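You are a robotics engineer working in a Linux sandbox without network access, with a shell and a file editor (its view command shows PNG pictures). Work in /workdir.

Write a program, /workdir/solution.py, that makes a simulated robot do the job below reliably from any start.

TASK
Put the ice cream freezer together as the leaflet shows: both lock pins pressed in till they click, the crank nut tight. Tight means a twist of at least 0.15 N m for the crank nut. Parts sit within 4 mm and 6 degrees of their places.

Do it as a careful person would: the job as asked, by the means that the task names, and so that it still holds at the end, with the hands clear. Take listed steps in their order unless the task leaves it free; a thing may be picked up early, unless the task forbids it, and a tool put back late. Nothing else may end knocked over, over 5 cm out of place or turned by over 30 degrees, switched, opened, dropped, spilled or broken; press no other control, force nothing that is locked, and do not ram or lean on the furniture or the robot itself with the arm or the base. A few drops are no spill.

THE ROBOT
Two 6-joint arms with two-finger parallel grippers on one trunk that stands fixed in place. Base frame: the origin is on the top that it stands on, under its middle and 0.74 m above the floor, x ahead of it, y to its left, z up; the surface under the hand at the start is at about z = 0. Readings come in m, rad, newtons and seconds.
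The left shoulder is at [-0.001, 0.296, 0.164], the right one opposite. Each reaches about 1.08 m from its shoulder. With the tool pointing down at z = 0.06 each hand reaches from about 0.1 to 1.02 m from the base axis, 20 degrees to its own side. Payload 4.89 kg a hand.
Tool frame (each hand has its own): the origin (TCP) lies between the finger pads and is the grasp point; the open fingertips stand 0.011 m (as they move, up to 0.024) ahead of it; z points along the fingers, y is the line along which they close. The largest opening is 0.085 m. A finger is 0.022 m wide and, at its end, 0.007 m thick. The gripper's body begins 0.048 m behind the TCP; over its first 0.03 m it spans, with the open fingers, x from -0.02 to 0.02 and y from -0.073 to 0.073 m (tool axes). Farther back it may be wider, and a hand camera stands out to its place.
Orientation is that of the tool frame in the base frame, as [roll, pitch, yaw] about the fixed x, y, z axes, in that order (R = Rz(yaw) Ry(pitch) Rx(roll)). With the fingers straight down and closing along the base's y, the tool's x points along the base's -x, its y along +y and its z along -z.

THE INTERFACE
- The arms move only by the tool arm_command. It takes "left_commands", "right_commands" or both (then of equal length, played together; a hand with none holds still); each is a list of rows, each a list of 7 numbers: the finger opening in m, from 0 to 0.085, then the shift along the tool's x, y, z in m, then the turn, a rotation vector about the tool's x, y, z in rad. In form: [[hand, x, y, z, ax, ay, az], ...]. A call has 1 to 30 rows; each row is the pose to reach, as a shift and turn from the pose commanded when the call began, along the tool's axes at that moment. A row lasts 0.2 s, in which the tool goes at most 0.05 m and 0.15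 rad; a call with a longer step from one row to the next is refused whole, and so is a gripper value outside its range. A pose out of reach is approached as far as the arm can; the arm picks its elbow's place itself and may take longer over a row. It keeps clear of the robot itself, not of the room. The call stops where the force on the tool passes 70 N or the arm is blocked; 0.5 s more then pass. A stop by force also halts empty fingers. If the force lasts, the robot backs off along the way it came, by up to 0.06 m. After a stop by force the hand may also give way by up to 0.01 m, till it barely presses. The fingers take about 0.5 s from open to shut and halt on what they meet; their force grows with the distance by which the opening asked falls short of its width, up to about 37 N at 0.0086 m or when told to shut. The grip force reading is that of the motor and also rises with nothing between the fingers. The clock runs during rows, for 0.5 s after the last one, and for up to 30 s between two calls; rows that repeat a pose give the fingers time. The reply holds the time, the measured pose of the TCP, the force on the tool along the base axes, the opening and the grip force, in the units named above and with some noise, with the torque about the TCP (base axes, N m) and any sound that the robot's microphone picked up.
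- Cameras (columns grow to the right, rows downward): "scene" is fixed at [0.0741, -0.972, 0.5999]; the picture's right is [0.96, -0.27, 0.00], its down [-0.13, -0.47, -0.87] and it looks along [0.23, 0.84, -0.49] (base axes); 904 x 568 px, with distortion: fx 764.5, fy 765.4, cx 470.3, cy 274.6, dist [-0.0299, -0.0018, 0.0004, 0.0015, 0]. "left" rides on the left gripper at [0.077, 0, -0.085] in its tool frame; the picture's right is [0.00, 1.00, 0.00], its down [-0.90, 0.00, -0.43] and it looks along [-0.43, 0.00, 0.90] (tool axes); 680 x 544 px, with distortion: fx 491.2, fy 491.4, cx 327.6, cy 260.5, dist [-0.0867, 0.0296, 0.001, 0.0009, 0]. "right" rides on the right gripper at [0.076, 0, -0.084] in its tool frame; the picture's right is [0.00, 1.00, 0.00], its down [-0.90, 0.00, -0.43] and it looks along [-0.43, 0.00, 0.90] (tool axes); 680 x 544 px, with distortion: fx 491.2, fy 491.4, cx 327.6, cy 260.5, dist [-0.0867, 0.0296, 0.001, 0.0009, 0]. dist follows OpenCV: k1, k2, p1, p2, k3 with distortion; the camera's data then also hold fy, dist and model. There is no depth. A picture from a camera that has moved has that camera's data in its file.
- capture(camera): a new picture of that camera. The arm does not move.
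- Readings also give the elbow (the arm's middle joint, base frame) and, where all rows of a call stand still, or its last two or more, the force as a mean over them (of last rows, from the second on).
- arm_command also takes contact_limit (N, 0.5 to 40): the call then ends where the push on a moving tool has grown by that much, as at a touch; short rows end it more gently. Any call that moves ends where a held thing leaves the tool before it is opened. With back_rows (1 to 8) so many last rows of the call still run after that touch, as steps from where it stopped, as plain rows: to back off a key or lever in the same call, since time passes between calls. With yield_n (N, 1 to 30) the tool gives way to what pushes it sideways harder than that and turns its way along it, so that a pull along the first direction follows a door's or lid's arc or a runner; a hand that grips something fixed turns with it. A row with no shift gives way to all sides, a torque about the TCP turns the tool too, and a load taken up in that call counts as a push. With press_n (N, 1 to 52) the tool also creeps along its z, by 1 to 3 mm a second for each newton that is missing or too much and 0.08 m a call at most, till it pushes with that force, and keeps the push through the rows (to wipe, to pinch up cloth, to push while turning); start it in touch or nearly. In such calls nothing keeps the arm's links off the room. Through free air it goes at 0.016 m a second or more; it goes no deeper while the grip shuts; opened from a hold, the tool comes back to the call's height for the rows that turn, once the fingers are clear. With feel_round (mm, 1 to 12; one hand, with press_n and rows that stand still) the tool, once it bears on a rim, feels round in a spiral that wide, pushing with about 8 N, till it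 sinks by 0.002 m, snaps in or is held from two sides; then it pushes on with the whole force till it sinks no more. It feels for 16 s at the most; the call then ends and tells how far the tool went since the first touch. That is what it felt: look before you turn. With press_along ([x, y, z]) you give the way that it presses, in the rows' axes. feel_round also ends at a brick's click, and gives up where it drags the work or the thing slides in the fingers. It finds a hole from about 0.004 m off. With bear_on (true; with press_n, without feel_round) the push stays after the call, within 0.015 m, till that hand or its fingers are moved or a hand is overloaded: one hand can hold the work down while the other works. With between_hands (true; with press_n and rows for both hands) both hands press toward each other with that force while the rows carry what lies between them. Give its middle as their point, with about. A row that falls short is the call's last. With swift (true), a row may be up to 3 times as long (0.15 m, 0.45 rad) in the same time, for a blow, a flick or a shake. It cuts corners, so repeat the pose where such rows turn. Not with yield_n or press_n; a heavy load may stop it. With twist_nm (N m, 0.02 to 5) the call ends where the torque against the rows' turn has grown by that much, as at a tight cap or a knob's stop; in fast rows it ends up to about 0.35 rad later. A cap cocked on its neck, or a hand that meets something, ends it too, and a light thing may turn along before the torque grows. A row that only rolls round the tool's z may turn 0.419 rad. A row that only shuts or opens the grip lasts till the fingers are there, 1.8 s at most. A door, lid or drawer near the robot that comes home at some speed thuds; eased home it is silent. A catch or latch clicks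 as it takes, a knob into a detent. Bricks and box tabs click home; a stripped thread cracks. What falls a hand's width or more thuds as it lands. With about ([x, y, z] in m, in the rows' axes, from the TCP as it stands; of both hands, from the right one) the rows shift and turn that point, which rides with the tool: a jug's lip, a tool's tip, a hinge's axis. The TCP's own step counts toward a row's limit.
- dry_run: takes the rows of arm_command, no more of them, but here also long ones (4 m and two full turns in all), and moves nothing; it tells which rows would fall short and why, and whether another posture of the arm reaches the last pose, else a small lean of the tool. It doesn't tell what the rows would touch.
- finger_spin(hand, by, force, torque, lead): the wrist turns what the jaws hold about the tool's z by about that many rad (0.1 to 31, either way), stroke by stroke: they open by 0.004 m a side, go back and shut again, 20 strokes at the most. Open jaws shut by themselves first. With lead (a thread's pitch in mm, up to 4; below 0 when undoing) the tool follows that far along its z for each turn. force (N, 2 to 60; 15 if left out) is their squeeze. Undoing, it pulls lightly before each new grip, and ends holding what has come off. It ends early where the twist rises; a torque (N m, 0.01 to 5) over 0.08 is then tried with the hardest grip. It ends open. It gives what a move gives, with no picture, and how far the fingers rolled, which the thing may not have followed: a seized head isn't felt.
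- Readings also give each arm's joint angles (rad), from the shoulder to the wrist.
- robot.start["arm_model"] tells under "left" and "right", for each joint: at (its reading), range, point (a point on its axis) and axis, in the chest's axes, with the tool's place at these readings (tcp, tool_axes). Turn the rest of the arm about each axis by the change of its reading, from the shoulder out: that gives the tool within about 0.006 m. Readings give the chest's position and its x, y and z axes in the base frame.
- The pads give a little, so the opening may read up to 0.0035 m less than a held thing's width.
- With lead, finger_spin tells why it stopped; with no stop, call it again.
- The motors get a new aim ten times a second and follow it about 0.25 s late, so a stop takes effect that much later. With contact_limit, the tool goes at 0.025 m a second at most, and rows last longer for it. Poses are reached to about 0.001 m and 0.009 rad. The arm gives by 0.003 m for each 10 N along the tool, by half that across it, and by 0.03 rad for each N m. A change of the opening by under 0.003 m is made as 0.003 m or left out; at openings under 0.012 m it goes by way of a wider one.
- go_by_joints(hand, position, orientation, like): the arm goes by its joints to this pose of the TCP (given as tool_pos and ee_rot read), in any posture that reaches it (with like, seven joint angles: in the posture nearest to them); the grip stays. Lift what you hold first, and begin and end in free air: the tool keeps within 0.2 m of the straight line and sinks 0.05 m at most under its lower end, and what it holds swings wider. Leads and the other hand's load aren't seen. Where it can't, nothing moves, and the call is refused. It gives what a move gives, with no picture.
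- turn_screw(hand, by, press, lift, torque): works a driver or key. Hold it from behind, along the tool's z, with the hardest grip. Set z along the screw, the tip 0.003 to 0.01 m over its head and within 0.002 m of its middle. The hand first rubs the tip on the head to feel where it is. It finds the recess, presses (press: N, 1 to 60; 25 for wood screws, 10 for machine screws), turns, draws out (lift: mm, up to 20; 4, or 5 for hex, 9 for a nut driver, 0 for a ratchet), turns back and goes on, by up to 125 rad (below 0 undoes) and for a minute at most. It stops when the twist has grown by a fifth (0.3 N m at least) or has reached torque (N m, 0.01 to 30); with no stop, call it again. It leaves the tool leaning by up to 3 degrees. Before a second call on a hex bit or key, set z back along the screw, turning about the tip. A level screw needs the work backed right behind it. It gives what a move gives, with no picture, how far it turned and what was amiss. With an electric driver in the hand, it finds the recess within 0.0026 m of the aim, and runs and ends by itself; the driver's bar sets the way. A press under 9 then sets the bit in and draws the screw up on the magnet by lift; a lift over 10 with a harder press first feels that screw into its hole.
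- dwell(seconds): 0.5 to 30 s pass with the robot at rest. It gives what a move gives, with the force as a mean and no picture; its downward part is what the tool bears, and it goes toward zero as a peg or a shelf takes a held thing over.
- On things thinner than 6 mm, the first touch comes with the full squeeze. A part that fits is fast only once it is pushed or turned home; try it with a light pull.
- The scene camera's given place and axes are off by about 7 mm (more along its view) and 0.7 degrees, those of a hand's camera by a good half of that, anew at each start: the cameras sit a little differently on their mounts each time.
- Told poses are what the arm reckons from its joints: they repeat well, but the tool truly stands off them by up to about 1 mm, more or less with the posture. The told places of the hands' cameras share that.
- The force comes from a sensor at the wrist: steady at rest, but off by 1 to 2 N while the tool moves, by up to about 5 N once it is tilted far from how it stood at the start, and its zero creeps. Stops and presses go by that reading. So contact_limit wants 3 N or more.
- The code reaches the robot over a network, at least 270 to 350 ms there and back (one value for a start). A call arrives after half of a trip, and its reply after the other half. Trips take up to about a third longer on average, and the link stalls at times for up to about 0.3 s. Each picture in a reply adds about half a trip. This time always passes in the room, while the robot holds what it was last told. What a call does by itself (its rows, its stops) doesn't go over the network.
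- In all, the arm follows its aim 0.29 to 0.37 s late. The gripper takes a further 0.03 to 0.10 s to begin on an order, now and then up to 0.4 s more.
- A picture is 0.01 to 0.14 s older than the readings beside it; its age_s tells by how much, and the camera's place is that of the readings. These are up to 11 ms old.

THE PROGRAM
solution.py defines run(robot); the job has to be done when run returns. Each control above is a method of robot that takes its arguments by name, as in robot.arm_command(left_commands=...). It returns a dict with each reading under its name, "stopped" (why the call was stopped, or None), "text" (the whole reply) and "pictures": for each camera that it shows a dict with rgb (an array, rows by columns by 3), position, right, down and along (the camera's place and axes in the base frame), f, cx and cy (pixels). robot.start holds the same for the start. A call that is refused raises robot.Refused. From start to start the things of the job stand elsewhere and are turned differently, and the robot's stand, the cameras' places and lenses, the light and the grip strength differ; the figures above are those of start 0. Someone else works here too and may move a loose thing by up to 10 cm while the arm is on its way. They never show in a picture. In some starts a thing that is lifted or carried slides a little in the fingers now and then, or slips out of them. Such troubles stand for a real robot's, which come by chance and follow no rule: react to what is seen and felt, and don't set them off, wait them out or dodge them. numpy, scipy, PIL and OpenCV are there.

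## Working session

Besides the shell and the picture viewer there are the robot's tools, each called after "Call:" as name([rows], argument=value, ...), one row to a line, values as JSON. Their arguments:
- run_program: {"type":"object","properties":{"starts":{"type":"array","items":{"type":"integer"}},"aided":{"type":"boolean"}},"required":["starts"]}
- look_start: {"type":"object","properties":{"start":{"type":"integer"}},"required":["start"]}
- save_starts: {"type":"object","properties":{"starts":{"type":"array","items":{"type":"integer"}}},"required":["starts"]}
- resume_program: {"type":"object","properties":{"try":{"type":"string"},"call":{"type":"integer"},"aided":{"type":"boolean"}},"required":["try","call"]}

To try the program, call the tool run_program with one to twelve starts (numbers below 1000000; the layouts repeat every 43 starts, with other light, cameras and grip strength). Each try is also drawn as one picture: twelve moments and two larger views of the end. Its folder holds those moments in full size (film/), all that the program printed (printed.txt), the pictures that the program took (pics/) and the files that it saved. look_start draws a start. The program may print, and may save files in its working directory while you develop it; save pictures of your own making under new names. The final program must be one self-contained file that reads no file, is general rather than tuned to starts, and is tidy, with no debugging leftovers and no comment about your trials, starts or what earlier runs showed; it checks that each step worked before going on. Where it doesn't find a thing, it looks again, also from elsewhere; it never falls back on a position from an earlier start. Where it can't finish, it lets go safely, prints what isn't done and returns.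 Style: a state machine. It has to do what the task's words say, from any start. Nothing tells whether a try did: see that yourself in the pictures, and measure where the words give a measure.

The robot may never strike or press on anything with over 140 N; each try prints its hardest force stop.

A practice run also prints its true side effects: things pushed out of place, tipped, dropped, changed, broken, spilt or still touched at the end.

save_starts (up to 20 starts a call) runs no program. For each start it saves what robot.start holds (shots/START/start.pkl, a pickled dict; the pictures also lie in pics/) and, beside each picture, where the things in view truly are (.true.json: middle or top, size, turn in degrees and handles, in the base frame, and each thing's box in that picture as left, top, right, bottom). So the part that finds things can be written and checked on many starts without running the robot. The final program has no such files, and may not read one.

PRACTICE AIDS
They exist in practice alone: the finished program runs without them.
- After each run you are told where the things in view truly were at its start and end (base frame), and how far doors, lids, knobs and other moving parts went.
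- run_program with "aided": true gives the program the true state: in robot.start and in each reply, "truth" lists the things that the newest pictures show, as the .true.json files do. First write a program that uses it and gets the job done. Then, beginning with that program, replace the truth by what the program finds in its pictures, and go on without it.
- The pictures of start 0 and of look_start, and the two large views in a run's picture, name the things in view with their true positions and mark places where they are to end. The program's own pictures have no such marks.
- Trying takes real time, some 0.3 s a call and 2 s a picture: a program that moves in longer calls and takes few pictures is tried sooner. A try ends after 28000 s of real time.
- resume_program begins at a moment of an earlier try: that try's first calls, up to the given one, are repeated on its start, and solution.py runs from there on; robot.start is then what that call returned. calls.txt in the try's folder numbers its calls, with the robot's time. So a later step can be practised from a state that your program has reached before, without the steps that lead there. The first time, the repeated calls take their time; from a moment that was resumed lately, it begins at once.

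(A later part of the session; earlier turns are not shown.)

```bash
cd /workdir && ls src dev && wc -l src/* && cat src/a_geometry.py src/b_parts.py
```

```text
dev:
ba.py
base.py
cal.py
collect.py
data.py
explore008.py
fake.py
fing.py
fingeye.pkl
geo.py
grid.py
handeye.pkl
kin.py
leaf.py
lib.py
probe.py
probe_an.py
probe_an2.py
s1.png
s2.png
s3.png
sheet.py
t_plan.py
t_search.py
t_survey.py
truth.py
v.png
v2.png
v3.png
x1.py
x2.py
x3.py
x4.py
x5.py
x6.py
x7.py
x8.py
x9.py
xh.py

src:
a_geometry.py
b_parts.py
c_arm.py
d_motion.py
e_vision.py
f_search.py
g_plan.py
  209 src/a_geometry.py
  193 src/b_parts.py
  149 src/c_arm.py
  220 src/d_motion.py
  158 src/e_vision.py
  128 src/f_search.py
  183 src/g_plan.py
 1240 total
"""Assemble the ice cream freezer with two arms and their hand cameras.

The parts are known as simple solids with edges and colours. These models are
matched to pictures, both on the table and in the fingers, and they also serve
to keep the arms clear of everything. The job itself is the state machine in
the class Job. Lengths are in metres, except in the part models (millimetres).
"""
import copy
import itertools
from dataclasses import dataclass, field
from functools import cached_property

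import cv2
import numpy as np
from scipy import ndimage
from scipy.sparse.csgraph import dijkstra
from scipy.spatial.transform import Rotation

MM = 1e-3
DEG = np.pi / 180
UP = np.array([0.0, 0.0, 1.0])


class Trouble(Exception):
    """A step did not go as it should."""


class NoWay(Trouble):
    """An arm cannot get to where it should."""


class Slipped(Trouble):
    """A part has left the fingers."""


# --------------------------------------------------------------------- frames

def frame(position=(0, 0, 0), turn=(0, 0, 0)):
    """A 4 x 4 pose from a position and a rotation vector."""
    pose = np.eye(4)
    pose[:3, :3] = cv2.Rodrigues(np.array(turn, float))[0]
    pose[:3, 3] = position
    return pose


def shift(x=0.0, y=0.0, z=0.0):
    return frame((x, y, z))


def yawed(angle):
    return frame(turn=(0, 0, angle))


def pitched(angle):
    return frame(turn=(0, angle, 0))


def inverse(pose):
    return np.linalg.inv(pose)


def mapped(pose, points):
    """Points given in a frame, as seen from outside it."""
    return np.asarray(points) @ pose[:3, :3].T + pose[:3, 3]


def turn_of(pose):
    return Rotation.from_matrix(pose[:3, :3]).as_rotvec()


def heading(pose):
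    """The turn of a pose about the vertical, read from its y axis."""
    return np.arctan2(-pose[0, 1], pose[1, 1])


def lean(pose):
    """The angle between a pose's z axis and the vertical."""
    return np.arccos(np.clip(pose[2, 2], -1, 1))


def wrapped(angle, period=2 * np.pi):
    return (angle + period / 2) % period - period / 2


def unit(vectors):
    return vectors / np.maximum(np.linalg.norm(vectors, axis=-1, keepdims=True), 1e-12)


def ramp(value, zero, one):
    return np.clip((value - zero) / (one - zero), 0, 1)


def blend(first, last, share):
    """The pose a share of the way along the straight line between two poses."""
    step = inverse(first) @ last
    return first @ frame(step[:3, 3] * share, turn_of(step) * share)


HAND_DOWN = pitched(np.pi)


# --------------------------------------------------------------------- solids

@dataclass(eq=False)
class Solid:
    """A box with these half sizes or, with a hole radius, a ring about its z axis."""
    pose: np.ndarray
    half: np.ndarray
    hole: float = None

    def placed(self, pose):
        return Solid(pose @ self.pose, self.half, self.hole)

    def local(self, points):
        return (points - self.pose[:3, 3]) @ self.pose[:3, :3]

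    def distance(self, points):
        """Signed distance of points from the surface."""
        p = self.local(points)
        if self.hole is None:
            excess = np.abs(p) - self.half
        else:
            radius = np.hypot(p[:, 0], p[:, 1])
            across = radius - self.half[0]
            if self.hole:
                across = np.maximum(across, self.hole - radius)
            excess = np.stack([across, np.abs(p[:, 2]) - self.half[2]], 1)
        return np.linalg.norm(np.maximum(excess, 0), axis=1) + np.minimum(excess.max(1), 0)

    def hides(self, eye, points):
        """Which points the solid hides from the eye; grazing rays pass."""
        start = self.local(eye)
        way = self.local(points) - start
        way[np.abs(way) < 1e-9] = 1e-9
        half = self.half - 0.3 * MM
        ends = np.stack([(-half - start) / way, (half - start) / way])
        near = np.maximum(ends.min(0).max(1), 0)
        far = np.minimum(ends.max(0).min(1), 1 - 1.2 * MM / np.linalg.norm(way, axis=1))
        if self.hole is None:
            return near < far
        closest = -(way[:, :2] @ start[:2]) / (way[:, :2] ** 2).sum(1)
        least, first, last = (np.linalg.norm(start[:2] + way[:, :2] * t[:, None], axis=1)
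                              for t in (np.clip(closest, near, far), near, far))
        return (near < far) & (least < half[0]) & (np.maximum(first, last) > self.hole + 0.3 * MM)

    def skin(self, step):
        """Points on the surface, about a step apart."""
        x, y, z = (np.linspace(-h, h, int(np.ceil(2 * h / step)) + 1) for h in self.half)
        if self.hole is None:
            points = np.stack(np.meshgrid(x, y, z), -1).reshape(-1, 3)
            points = points[(np.abs(points) > self.half - 1e-9).any(1)]
        else:
            angles = np.linspace(0, 2 * np.pi, max(12, 3 * len(x)), endpoint=False)
            points = np.array([(self.half[0] * np.cos(a), self.half[0] * np.sin(a), h)
                               for a in angles for h in z])
        return mapped(self.pose, points)


def box(x0, x1, y0, y1, z0, z1):
    """A box between these bounds (mm)."""
    low, high = np.array([x0, y0, z0]) * MM, np.array([x1, y1, z1]) * MM
    return Solid(frame((low + high) / 2), np.abs(high - low) / 2)


def ring(radius, z0, z1, hole=0, x=0):
    """An upright cylinder, perhaps with a bore (mm)."""
    return Solid(shift(x * MM, 0, (z0 + z1) / 2 * MM),
                 np.array([radius, radius, (z1 - z0) / 2]) * MM, hole * MM)


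def rod(start, end, radius):
    """A cylinder between two points (m)."""
    start, end = np.asarray(start, float), np.asarray(end, float)
    way = unit(end - start)
    axis = np.cross(UP, way) + (1e-9, 0, 0)
    pose = frame((start + end) / 2, unit(axis) * np.arccos(np.clip(way[2], -1, 1)))
    return Solid(pose, np.array([radius, radius, np.linalg.norm(end - start) / 2]), 0.0)


def placed(solids, pose):
    return [solid.placed(pose) for solid in solids]


def gaps(solids, points, horizon=0.12):
    """Distance of each point from the nearest solid, as far as the horizon."""
    flat = points.reshape(-1, 3)
    result = np.full(len(flat), horizon)
    low, high = flat.min(0) - horizon, flat.max(0) + horizon
    for solid in solids:
        middle, reach = solid.pose[:3, 3], np.abs(solid.pose[:3, :3]) @ solid.half
        if (middle + reach > low).all() and (middle - reach < high).all():
            near = np.flatnonzero((np.abs(flat - middle) < reach + horizon).all(1))
            result[near] = np.minimum(result[near], solid.distance(flat[near]))
    return result.reshape(points.shape[:-1])


def hidden(solids, eye, points):
    """Which points lie behind any of the solids, seen from the eye."""
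    result = np.zeros(len(points), bool)
    sight = unit(points - eye)
    for solid in solids:
        way = solid.pose[:3, 3] - eye
        spare = way @ way - solid.half @ solid.half
        near = np.flatnonzero(~result & (sight @ way > (np.sqrt(spare) if spare > 0 else -np.inf)))
        if len(near):
            result[near] = solid.hides(eye, points[near])
    return result


# ---------------------------------------------------------------- part models

def circle(radius, z, count, x=0, y=0):
    """Points and tangents of a level circle (mm)."""
    angles = (np.arange(count) + 0.5) * 2 * np.pi / count
    cos, sin, zero = np.cos(angles), np.sin(angles), np.zeros(count)
    points = np.stack([x + radius * cos, y + radius * sin, z + zero], 1)
    return points * MM, np.stack([-sin, cos, zero], 1)


def line(start, end, count):
    """Points and tangents of a straight edge (mm)."""
    start, end = np.array(start, float), np.array(end, float)
    shares = (np.arange(count)[:, None] + 0.5) / count
    return (start + (end - start) * shares) * MM, np.tile(unit(end - start), (count, 1))


def fourfold(start, end, count):
    """A straight edge with its mirror images in x and y."""
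    signs = [np.array([x, y, 1]) for x in (1, -1) for y in (1, -1)]
    return [line(sign * start, sign * end, count) for sign in signs]


def lobes(z, count):
    """The outline of the nut's knob with its eight lobes."""
    def at(angles):
        radius = 14.45 - 0.55 * np.cos(8 * angles)
        return np.stack([radius * np.cos(angles), radius * np.sin(angles), z + 0 * angles], 1) * MM
    angles = (np.arange(count) + 0.5) * 2 * np.pi / count
    return at(angles), unit(at(angles + 0.01) - at(angles - 0.01))


def spots(*curves):
    return np.vstack([points for points, _ in curves])


@dataclass(eq=False)
class Model:
    """What a kind of thing looks like, in its own frame with z up from its foot."""
    name: str
    solids: list
    edges: list                                  # sharp edges
    colours: dict                                # points that show each colour
    flanks: list = field(default_factory=list)   # round walls: x, r0, z0, r1, z1, count
    period: float = 2 * np.pi                    # its symmetry about z; 0 if round
    rests: tuple = ((0, 0),)                     # ways to lie: lean (degrees), height (mm)

    @cached_property
    def radius(self):
        return np.linalg.norm(spots(*self.edges)[:, :2], axis=1).max()

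    @staticmethod
    def resting(tilt, height):
        return shift(z=height * MM) @ pitched(tilt * DEG)

    def outline(self, eye):
        """Points and tangents of the edges, with the flanks' outlines as seen from the eye."""
        curves = list(self.edges)
        for x, r0, z0, r1, z1, count in self.flanks:
            dx, dy, dz = eye / MM - (x, 0, z0)
            cosine = (r0 + (r1 - r0) / (z1 - z0) * dz) / max(np.hypot(dx, dy), 1e-6)
            if abs(cosine) < 0.9:
                for angle in np.arctan2(dy, dx) + np.arccos(cosine) * np.array([1, -1]):
                    cos, sin = np.cos(angle), np.sin(angle)
                    curves.append(line((x + r0 * cos, r0 * sin, z0),
                                       (x + r1 * cos, r1 * sin, z1), count))
        return np.vstack([c[0] for c in curves]), np.vstack([c[1] for c in curves])


TUB = Model(
    'tub',
    solids=[ring(83, 0, 12), ring(86, 12, 55, 74), ring(89.5, 55, 100, 77), ring(92.5, 100, 140, 81)]
    + [part for s in (1, -1) for part in (
        box(86 * s, 114 * s, -21, 21, 132, 176), box(88 * s, 99 * s, -12, 12, 85, 132),
        box(86 * s, 114 * s, 17, 21.5, 176, 187), box(86 * s, 114 * s, -21.5, -17, 176, 187))],
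    edges=[circle(92.3, 140, 48), circle(83, 140, 48), circle(4.4, 176, 16, 100),
           circle(4.4, 176, 16, -100), *fourfold((114, 1, 176), (114, 15, 176), 4),
           *fourfold((86, 1, 176), (86, 15, 176), 4), *fourfold((88, 21.5, 187), (112, 21.5, 187), 6)],
    colours={'wood': spots(circle(87.5, 140, 28))[[1, 2, 3, 5, 8, 10, 11, 12, 15, 16, 17, 19, 22, 24, 25, 26]],
             'green': spots(*fourfold((90, 10, 176), (110, 10, 176), 3))},
    period=np.pi)

CAN = Model(
    'cream can',
    solids=[ring(46, 0, 3), ring(46, 3, 128, 43)],
    edges=[circle(46, 128, 48), circle(43, 128, 48)],
    flanks=[(0, 46, 10, 46, 120, 8)],
    colours={'edged': spots(circle(44.5, 128, 24)), 'not edged': spots(circle(28, 128, 8), circle(62, 128, 8))},
    period=0)

DASHER = Model(
    'dasher',
    solids=[ring(6, 0, 184), ring(4, 184, 208), box(-41, 41, -2.5, 2.5, 0, 8),
            box(-2.5, 2.5, -41, 41, 0, 8), box(29, 41, -2, 2, 8, 92), box(-41, -29, -2, 2, 8, 92),
            box(-40, 40, -3, 3, 92, 99), box(-2.5, 2.5, -30, 30, 28, 40), box(-2.5, 2.5, -30, 30, 60, 72)],
    edges=[circle(3, 208, 16), *fourfold((10, 2.5, 98.5), (38, 2.5, 98.5), 5),
           *fourfold((2.5, 10, 72), (2.5, 29, 72), 3), *fourfold((2.5, 10, 8), (2.5, 40, 8), 4),
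           *fourfold((41, 1, 12), (41, 1, 88), 4)],
    flanks=[(0, 6, 104, 6, 182, 14), (0, 3.9, 187, 3.9, 206, 8)],
    colours={'edged': spots(line((0, 0, 100), (0, 0, 205), 6), line((-40, 0, 96), (40, 0, 96), 6),
                            line((0, -30, 68), (0, 30, 68), 4), line((0, -41, 5), (0, 41, 5), 4)),
             'not edged': spots(circle(30, 190, 8), circle(68, 50, 8))},
    period=np.pi)

LID = Model(
    'lid',
    solids=[ring(50, 0, 8, 47), ring(50, 8, 12, 6.6), ring(16, 12, 30, 6.6)],
    edges=[circle(50, 12, 48), circle(50, 0, 48), circle(16, 30, 32), circle(6.6, 30, 24)],
    flanks=[(0, 16, 13, 16, 29, 4)],
    colours={'blue': spots(circle(42, 12, 16), circle(11, 30, 4)), 'not blue': spots(circle(62, 12, 12))},
    period=0)

BRIDGE = Model(
    'bridge',
    solids=[box(20, 114, -16, 16, 0, 12), box(-114, -20, -16, 16, 0, 12), ring(25, 0, 18, 11),
            box(24, 80, -3, 3, 12, 17), box(-80, -24, -3, 3, 12, 17)],
    edges=[*fourfold((28, 16, 12), (112, 16, 12), 10), *fourfold((28, 16, 0), (112, 16, 0), 6),
           *fourfold((114, 1, 12), (114, 15, 12), 4), circle(25, 18, 32), circle(11, 18, 24),
           circle(5, 12, 16, 100), circle(5, 12, 16, -100)],
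    colours={'green': spots(*fourfold((25, 10, 12), (112, 10, 12), 5), circle(19, 18, 8))},
    period=np.pi)

PIN = Model(
    'lock pin',
    solids=[ring(4, -25, 0), ring(8.5, 0, 2), ring(11, 2, 15.5), ring(8, 15.5, 20)],
    edges=[circle(6, 20, 20), circle(11, 15.5, 28), circle(11, 2.5, 28), circle(8.5, 0, 20),
           circle(2.5, -25, 8)],
    flanks=[(0, 11, 3, 11, 15, 6), (0, 4, -21, 4, -1, 10), (0, 11, 15.5, 6, 20, 3)],
    colours={'red': spots(circle(6, 5, 4), circle(6, 14, 4))},
    period=0, rests=((90, 11),))

BUSH = Model(
    'bush',
    solids=[ring(10.2, 0, 12, 6.3), ring(15, 12, 23, 6.3)],
    edges=[circle(14.7, 23, 36), circle(6.3, 23, 24), circle(15, 12, 36), circle(9.7, 0, 24),
           circle(6.3, 0, 24)],
    flanks=[(0, 15, 12.5, 15, 22, 5), (0, 10.2, 1, 10.2, 11.5, 5)],
    colours={'brass': spots(circle(10, 15, 12)), 'not brass': spots(circle(28, 15, 12))},
    period=0, rests=((0, 0), (180, 23), (69, 9.6), (90, 15)))

CRANK = Model(
    'crank',
    solids=[ring(12.5, 0, 14, 4.2), box(10, 82, -7.5, 7.5, 0, 8), ring(11.5, 8, 46, x=75),
            ring(8, 46, 52, x=75)],
    edges=[circle(12.5, 14, 36), circle(12.5, 0, 24), circle(4.2, 14, 20), circle(7, 52, 16, 75),
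           *(line((14, y, z), (66, y, z), 10) for y in (-7.5, 7.5) for z in (0, 8))],
    flanks=[(0, 12.5, 1, 12.5, 13, 4)],
    colours={'green': spots(circle(9, 12, 6), line((15, 0, 6), (55, 0, 6), 6)),
             'not green': spots(circle(4, 45, 4, 75), circle(4, 8, 2, -22))})

NUT = Model(
    'crank nut',
    solids=[ring(9, 0, 10.5), ring(14.2, 10.5, 22), ring(7, 22, 24)],
    edges=[lobes(22, 64), lobes(10.5, 64), circle(9, 0, 20)],
    flanks=[(0, 9, 1, 9, 10, 3)],
    colours={'dark': spots(circle(8, 17, 8)), 'not dark': spots(circle(26, 17, 12))},
    period=np.pi / 4)

HOLDER = Model(
    'pin holder',
    solids=[box(-90, 90, -25, 25, 0, 30)],
    edges=[*fourfold((2, 25, 30), (88, 25, 30), 8), *fourfold((90, 2, 30), (90, 23, 30), 4),
           *fourfold((2, 25, 0), (88, 25, 0), 4), circle(5.5, 30, 16)],
    colours={'brown': spots(*fourfold((0, 19, 30), (95, 19, 30), 5))},
    period=np.pi)


def on_panel(across, up):
    """A point of the leaflet's slanted face, from its lower edge's middle (mm)."""
    return across, -95 + up * np.cos(55 * DEG), 3 + up * np.sin(55 * DEG)


LEAFLET = Model(
    'leaflet',
    solids=[box(-210, 210, 0, 320, -8, 0).placed(frame(np.array(on_panel(0, 0)) * MM, (55 * DEG, 0, 0))),
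            box(-210, 210, -60, 97, 0, 4), box(-150, 150, 20, 97, 0, 150)],
    edges=[line(on_panel(-205, 0), on_panel(205, 0), 30),
           *(line(on_panel(x, 5), on_panel(x, 315), 20) for x in (-210, 210)),
           *(line(on_panel(-195, up), on_panel(195, up), 20) for up in (95, 186)),
           *(line(on_panel(x, 100), on_panel(x, 265), 10) for x in (-103, 0, 103))],
    colours={'edged': MM * np.array([on_panel(*place) for place in (
                 (-25, 45), (127, 45), (-152, 45), (-52, 120), (50, 120), (152, 120), (-53, 215), (52, 215),
                 *((across, 4) for across in range(-180, 181, 60)))]),
             'not edged': MM * np.array([on_panel(*place) for place in (
                 (-80, 45), (25, 45), (70, 25), (185, 25), (-15, 150), (15, 150), (-10, 215), (95, 215))])})

FINGERS = Model(
    'open fingers',
    solids=[],
    edges=[edge for y in (-42.55, 42.55) for edge in (
        line((10.9, y * 1.035, 7.86), (10.9, y, 7.86), 4), line((8, y, 11.2), (-8, y, 11.2), 10),
        line((-10.9, y, 6), (-10.9, y, -23), 16))],
    colours={})
```

```bash
cd /workdir && cat src/c_arm.py src/d_motion.py
```

```text
# ----------------------------------------------------------------------- room

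@dataclass(eq=False)
class Thing:
    model: Model
    pose: np.ndarray

    @property
    def position(self):
        return self.pose[:3, 3]

    def solids(self):
        return placed(self.model.solids, self.pose)

    def outline(self, eye):
        points, tangents = self.model.outline(mapped(inverse(self.pose), eye))
        return mapped(self.pose, points), tangents @ self.pose[:3, :3].T


class Room:
    """Everything that the arms have to keep clear of."""
    POLE = [ring(52, 0, 42), box(-105, 72, -32, 32, 0, 107), rod((0, 0, 0.1), (-0.14, 0, 0.64), 0.019),
            box(-330, -30, -90, 90, 620, 950)]

    def __init__(self):
        self.things = []
        self.arms = []
        self.left_wall, self.front_wall = 640, 790
        self.unseen = [box(140, 790, -700, 640, 0, 70), box(285, 790, -700, 640, 0, 275),
                       box(150, 285, -100, 640, 0, 215)]

    def solids(self, without=()):
        walls = [box(-900, 1200, self.left_wall, 1200, 0, 1500),
                 box(self.front_wall, 1200, -1200, 1200, 0, 330)]
        return walls + self.unseen + [
            solid for thing in self.things if thing not in without for solid in thing.solids()]

    def all_of(self, model):
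        return [thing for thing in self.things if thing.model is model]


# ------------------------------------------------------------ an arm's geometry

OPEN = 0.085
PAD = 0.011
LINK_RADII = np.array([62, 60, 54, 58, 42, 42, 42, 42]) * MM
LINK_POINTS = [0, 4, 12, 4, 12, 5, 4, 5]


def fingertip(width):
    """How far the fingertips stand ahead of the TCP at an opening."""
    return 0.0109 + np.sqrt(0.057 ** 2 - (width / 2 - 0.0052) ** 2) - np.sqrt(0.057 ** 2 - 0.0373 ** 2)


def hand_balls(width):
    """Balls (x, y, z, radius) that cover the gripper and its camera, in the tool frame."""
    tip, pad, spread = fingertip(width) / MM, width / 2 / MM, width / OPEN
    joint = np.array([pad + 25.7, tip - 51])
    knuckle = np.array([55 + 7 * spread, -63 - 24 * spread])
    side = [(x, pad + y, tip - z, 0) for x in (-11, -4, 4, 11) for y in (0, 7.5) for z in (0, 7, 16, 30)]
    for x in (-1, 1):
        side += [(7 * x, pad + 8.5, tip - 13, 5), (7 * x, pad + 14, tip - 30, 7), (13 * x, *joint, 8),
                 (13 * x, *(joint + (13, -77)) / 2, 7), (20 * x, 25, -48, 0), (20 * x, 4, -48, 0),
                 (10 * x, 4, -48, 0)]
    side += [(0, *knuckle, 14), (0, *(joint + knuckle) / 2, 14), (0, 22, -74, 26), (0, 1, -48, 0)]
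    body = [(0, 0, -92, 42), (50, 0, -115, 28), (85, 0, -102, 36)]
    return np.vstack([side, np.array(side) * (1, -1, 1, 1), body]) * MM


def hand_solids(width):
    """The gripper and its camera as boxes, in the tool frame."""
    tip, pad = fingertip(width) / MM, width / 2 / MM
    return [box(-38, 38, -40, 40, -142, -78), box(-20, 20, -70, 70, -95, -48)] + [
        part for s in (1, -1) for part in (
            box(-11.3, 11.3, s * pad, s * (pad + 8), tip - 38, tip + 0.3),
            box(-14, 14, s * (pad + 5), s * (pad + 14), tip - 38, tip - 5),
            box(-14, 14, s * (pad + 5), s * (pad + 24), tip - 45, tip - 19),
            box(-21, 21, s * (pad / 2 + 4), s * (pad + 35), -52, tip - 41))]


def link_gaps(points, links, radii):
    """Distance of points (n, k, 3) from the nearest of some capsules (n, m, 2, 3)."""
    result = np.inf
    for (start, end), radius in zip(links.transpose(1, 2, 0, 3), radii):
        way, offsets = (end - start)[:, None], points - start[:, None]
        share = np.clip((offsets * way).sum(-1) / (way * way).sum(-1), 0, 1)
        result = np.minimum(result, np.linalg.norm(offsets - share[..., None] * way, axis=-1) - radius)
    return result


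class Linkage:
    """Kinematics of one arm with its elbow up, for many postures at once."""

    def __init__(self, start, name):
        model = start['arm_model'][name]
        self.side = 1 if name == 'left' else -1
        self.shoulder = np.array(model['point'][0]) + start['chest position']
        self.limits = np.delete(np.array(model['range']), 2, 0) + (0.07, -0.07)
        self.limits[2], self.limits[4] = (0.4, 2.74), (0.4, 2.7)

    def compass(self, bearing):
        """Level unit vectors: ahead along the arm, to its left, and toward its wrist's side."""
        ahead = np.stack([np.cos(bearing), np.sin(bearing), 0 * bearing], 1)
        left = np.cross(UP, ahead)
        return ahead, left, -self.side * left

    def chain(self, joints):
        """The tool poses (n, 4, 4) and the links' axes (n, 8, 2, 3) for postures (n, 6)."""
        pan, lift, bend, nod, swing, roll = np.atleast_2d(joints).T[:, :, None]
        ahead, left, inward = self.compass(-self.side * pan[:, 0])
        shoulder = self.shoulder + 0 * ahead
        elbow = shoulder + 0.007 * inward + 0.425 * (np.sin(lift) * ahead + np.cos(lift) * UP)
        first = elbow + 0.392 * (np.sin(lift + bend) * ahead + np.cos(lift + bend) * UP)
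        out = np.cos(lift + bend - nod) * ahead - np.sin(lift + bend - nod) * UP
        second = first + 0.127 * inward
        third = second + 0.1 * out
        z = np.sin(swing) * np.cross(left, out) + np.cos(swing) * inward
        x = self.side * np.sin(roll) * np.cross(z, out) - np.cos(roll) * out
        tools = np.tile(np.eye(4), (len(x), 1, 1))
        tools[:, :3] = np.stack([x, np.cross(z, x), z, third + 0.242 * z], 2)
        links = [(shoulder * (1, 1, 0), shoulder + 0.02 * UP),
                 (shoulder + 0.038 * inward, shoulder + 0.158 * inward),
                 (shoulder + 0.138 * inward, elbow + 0.131 * inward),
                 (elbow + 0.02 * inward, elbow + 0.14 * inward), (elbow, first),
                 (first - 0.013 * inward, second), (second - 0.01 * out, third),
                 (third - 0.02 * z, third + 0.12 * z)]
        return tools, np.array(links).transpose(2, 0, 1, 3)

    def solve(self, tools):
        """The postures (n, 6) for tool poses; NaN where there is none."""
        tools = np.reshape(tools, (-1, 4, 4))
        x, z = tools[:, :3, 0], tools[:, :3, 2]
        wrist = tools[:, :3, 3] - 0.242 * z - self.shoulder
        with np.errstate(invalid='ignore', divide='ignore'):
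            bearing = (np.arctan2(wrist[:, 1], wrist[:, 0])
                       + self.side * np.arcsin(0.134 / np.hypot(wrist[:, 0], wrist[:, 1])))
            ahead, left, inward = self.compass(bearing)
            swing = np.arccos((z * inward).sum(1))
            out = unit(np.cross(z, left))
            dip = np.arctan2(-out[:, 2], (out * ahead).sum(1))
            far, high = (wrist * ahead).sum(1) - 0.1 * np.cos(dip), wrist[:, 2] + 0.1 * np.sin(dip)
            bend = np.arccos((far ** 2 + high ** 2 - 0.425 ** 2 - 0.392 ** 2) / (2 * 0.425 * 0.392))
            lift = np.arctan2(far, high) - np.arctan2(0.392 * np.sin(bend), 0.425 + 0.392 * np.cos(bend))
            roll = np.arctan2(self.side * (x * np.cross(z, out)).sum(1), -(x * out).sum(1))
        joints = np.stack([-self.side * bearing, lift, bend, lift + bend - dip, swing, roll], 1)
        joints[~((joints > self.limits[:, 0]) & (joints < self.limits[:, 1])).all(1)] = np.nan
        return joints


# --------------------------------------------------------------------- motion

TRAVEL_GAPS = np.array([0.02, 0.0])
JOINT_COSTS = np.array([0.5, 0.6, 0.45, 0.3, 0.25, 0.15])
CAMERA = frame((0.0768, 0, -0.0845), (0, -0.4457, 0)) @ yawed(np.pi / 2)
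CAMERA_BODY = box(30, 115, -32, 32, -140, -72)


def eased(rows):
    """Shares of a way worth so many rows at full speed, starting and ending gently."""
    count = int(np.ceil(rows)) + 2
    speeds = np.minimum(np.minimum(np.arange(count) + 1, count - np.arange(count)), 3)
    return np.cumsum(speeds) / speeds.sum()


def rows_between(poses, step=0.035):
    """How many rows at full speed a way through these poses is worth."""
    shifts = np.linalg.norm(np.diff(poses[:, :3, 3], axis=0), axis=1)
    cosines = ((poses[1:, :3, :3] * poses[:-1, :3, :3]).sum((1, 2)) - 1) / 2
    return max(shifts.max() / step, np.arccos(min(cosines.min(), 1)) / 0.11) * len(shifts)


def shortest_way(nodes, clear):
    """The shortest chain from the first posture to the second whose straight links are clear."""
    lengths = np.linalg.norm((nodes[:, None] - nodes) * JOINT_COSTS, axis=2)
    costs, checked = lengths + 0.15, set()
    for _ in range(200):
        before = dijkstra(costs, indices=0, return_predecessors=True)[1]
        if before[1] < 0:
            break
        path = [1]
        while path[0] != 0:
            path.insert(0, before[path[0]])
        for edge in zip(path, path[1:]):
            count = int(lengths[edge] / 0.01) + 2
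            if edge not in checked and not clear(np.linspace(*nodes[list(edge)], count)).all():
                costs[edge] = costs[edge[::-1]] = np.inf
                break
            checked.add(edge)
        else:
            return nodes[path]
    return None


class Arm:
    """One arm: where it is, what it holds, and its ways of moving with care."""

    def __init__(self, robot, name, room):
        self.robot, self.name, self.room = robot, name, room
        self.linkage = Linkage(robot.start, name)
        self.chance = np.random.default_rng(0)
        self.mount = CAMERA
        self.opening = OPEN
        self.held = self.hold = None
        self.read(robot.start)
        room.arms.append(self)

    @property
    def partner(self):
        return next(arm for arm in self.room.arms if arm is not self)

    def read(self, reply):
        self.tool = frame(reply[self.name + '_tool_pos'],
                          Rotation.from_euler('xyz', reply[self.name + '_ee_rot']).as_rotvec())
        self.joints = np.delete(reply[self.name + '_joint angles'], 2)
        self.width = reply[self.name + '_width']
        self.force = np.array(reply[self.name + '_ft_force'])
        self.torque = np.array(reply[self.name + '_torque'])
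        if self.held:
            self.held.pose = self.tool @ self.hold

    def take(self, thing):
        self.held, self.hold = thing, inverse(self.tool) @ thing.pose

    def solids(self, joints=None, camera=True):
        """The arm and its hand as solids, as it stands or in another posture."""
        tools, links = self.linkage.chain(self.joints if joints is None else joints)
        ends = unit(links[0, :, 1] - links[0, :, 0]) * LINK_RADII[:, None] * 0.9
        rods = [rod(start - end_cap, end + end_cap, radius)
                for (start, end), end_cap, radius in zip(links[0], ends, LINK_RADII)]
        return rods + placed(hand_solids(self.width) + [CAMERA_BODY] * camera,
                             self.tool if joints is None else tools[0])

    def clearances(self, joints, width, load=(), without=(), partner=None):
        """For postures, the least gaps (n, 2): to the room, and to spare from the robot itself.

        The load lists solids that ride with the tool; partner is the other arm's posture.
        """
        result = np.full((len(joints), 2), -1.0)
        valid = ~np.isnan(joints).any(1)
        if not valid.any():
            return result
        tools, links = self.linkage.chain(joints[valid])
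        balls = np.vstack([hand_balls(width)] + [
            np.pad(solid.skin(0.014), ((0, 0), (0, 1))) for solid in load])
        hand = balls[:, :3] @ tools[:, :3, :3].transpose(0, 2, 1) + tools[:, None, :3, 3]
        spine = np.concatenate([
            np.linspace(links[:, link, 0], links[:, link, 1], count, axis=1)
            for link, count in enumerate(LINK_POINTS)], 1)
        points = np.concatenate([hand, spine], 1)
        radii = np.r_[balls[:, 3], np.repeat(LINK_RADII, LINK_POINTS) + 0.008]
        table = points[..., 2] + 0.009 * (radii == 0)
        room = np.minimum(gaps(self.room.solids(without), points), table) - radii
        own = link_gaps(hand, links[:, :3], LINK_RADII[:3]) - balls[:, 3] - 0.04
        others = gaps(Room.POLE + self.partner.solids(partner), points) - radii - 0.015
        result[valid] = np.stack([room.min(1), np.minimum(own.min(1), others.min(1))], 1)
        return result

    def present_clearances(self, joints):
        load = placed(self.held.model.solids, self.hold) if self.held else ()
        return self.clearances(joints, self.width, load, [self.held])

    def detours(self, ends):
        """Postures worth passing through on the way between two others."""
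        tools = self.linkage.chain(ends)[0]
        outward = unit((tools[:, :3, 3] - self.linkage.shoulder) * (1, 1, 0))
        lifted = self.linkage.solve([frame(way * out + UP * rise) @ tool for tool, way in zip(tools, outward)
                                     for out in (0, 0.08) for rise in (0.06, 0.14, 0.24, 0.34)])
        shares = self.chance.random((50, 1))
        mixed = ends[0] + (ends[1] - ends[0]) * shares
        dip = (mixed[:, 1] + mixed[:, 2] - mixed[:, 3]) * self.chance.random(50)
        mixed[:, 0] += self.chance.normal(0, 0.3, 50)
        mixed[:, 1] = self.chance.uniform(-0.6, 0.5, 50)
        mixed[:, 2] = self.chance.uniform(1.25, 1.95, 50) - mixed[:, 1]
        mixed[:, 3] = mixed[:, 1] + mixed[:, 2] - dip
        limits = self.linkage.limits
        return np.vstack([lifted[~np.isnan(lifted).any(1)], np.clip(mixed, limits[:, 0], limits[:, 1])])

    def route(self, goal):
        """Postures from here to a goal posture that are joined by clear, straight joint moves.

        Near its ends the way may be as tight as they are; it has to widen from there.
        """
        ends = np.array([self.joints, goal])
        places = self.linkage.chain(ends)[0][:, :3, 3]
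        at_ends = self.present_clearances(ends) - 3 * MM
        for widening, enough in ((0.1, TRAVEL_GAPS), (0.02, (0.01, -0.01)), (0, (0.005, -0.02))):
            def clear(joints):
                away = np.linalg.norm(self.linkage.chain(joints)[0][:, None, :3, 3] - places, axis=2)
                needed = np.minimum((at_ends + widening * away[..., None]).min(1), enough)
                return (self.present_clearances(joints) >= needed).all(1)
            nodes = self.detours(ends)
            way = shortest_way(np.vstack([ends, nodes[clear(nodes)]]), clear)
            if way is not None:
                return way
        raise NoWay(f'the {self.name} arm finds no clear way')

    def rows(self, poses):
        steps = inverse(self.tool) @ poses
        return [[self.opening, *step[:3, 3].tolist(), *turn_of(step).tolist()] for step in steps]

    def command(self, rows, **options):
        """Play rows; the reply updates both arms."""
        reply = self.robot.arm_command(**{self.name + '_commands': rows}, **options)
        for arm in self.room.arms:
            arm.read(reply)
        if self.held and 'left the tool' in (reply['stopped'] or ''):
            raise Slipped(f'the {self.held.model.name} slipped out of the fingers')
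        return reply

    def follow(self, poses, **options):
        """Go through poses, a row each, if they are within reach."""
        rows = self.rows(poses)
        if 'every row is in reach' not in self.robot.dry_run(**{self.name + '_commands': rows})['text']:
            raise NoWay(f'the {self.name} arm would fall short')
        reply = self.command(rows, **options)
        if reply['stopped'] and not options:
            raise Trouble(f'the {self.name} arm was stopped: {reply["stopped"]}')
        return reply

    def travel(self, goal):
        """Go to a tool pose or a posture, round everything that is in the way."""
        joints = goal if goal.ndim == 1 else self.linkage.solve(goal)[0]
        if np.isnan(joints).any():
            raise NoWay(f'the {self.name} arm cannot reach its goal')
        if np.abs(joints - self.joints).max() < 0.02:
            return
        for node in self.route(joints)[1:]:
            rows = rows_between(self.linkage.chain(np.linspace(self.joints, node, 12))[0])
            pieces = int(rows // 24) + 1
            for end in np.linspace(self.joints, node, pieces + 1)[1:]:
                postures = self.joints + (end - self.joints) * eased(rows / pieces)[:, None]
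                self.follow(self.linkage.chain(postures)[0])

    def slide(self, goal, step=0.02, **options):
        """Go straight to a tool pose; tells whether a touch stopped it on the way."""
        rows = rows_between(np.array([self.tool, goal]), step)
        shares = eased(min(rows, 27))
        return bool(self.follow(np.array([blend(self.tool, goal, s) for s in shares]), **options)['stopped'])

    def settle(self, goal):
        """Go straight to a tool pose and make up for what is missed."""
        self.slide(goal)
        for _ in range(2):
            if np.linalg.norm((goal - self.tool)[:3, 3]) > 0.35 * MM:
                self.command(self.rows([goal] * 2))

    def grip(self, opening):
        """Open or shut the fingers and wait till they are there."""
        self.opening = float(opening)
        self.command(self.rows([self.tool] * 4))

    def back_off(self, distance):
        """Draw the hand back along its fingers."""
        self.slide(self.tool @ shift(z=-distance))

    def parks(self):
        """Postures in which the arm stands drawn in and high, the handiest first."""
        postures = np.array([[pan, -0.45, 1.6, 1.15, np.pi / 2, pan / 2]
                             for pan in (-0.4, -0.15, 0.05, -1.0, -1.5, 0.5)])
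        room = self.present_clearances(postures)[:, 0]
        return postures[room >= min(TRAVEL_GAPS[0], room.max())]

    def park(self):
        self.travel(self.parks()[0])

    def look(self):
        return View(self.robot.capture(camera=self.name)['pictures'][self.name], self)
```

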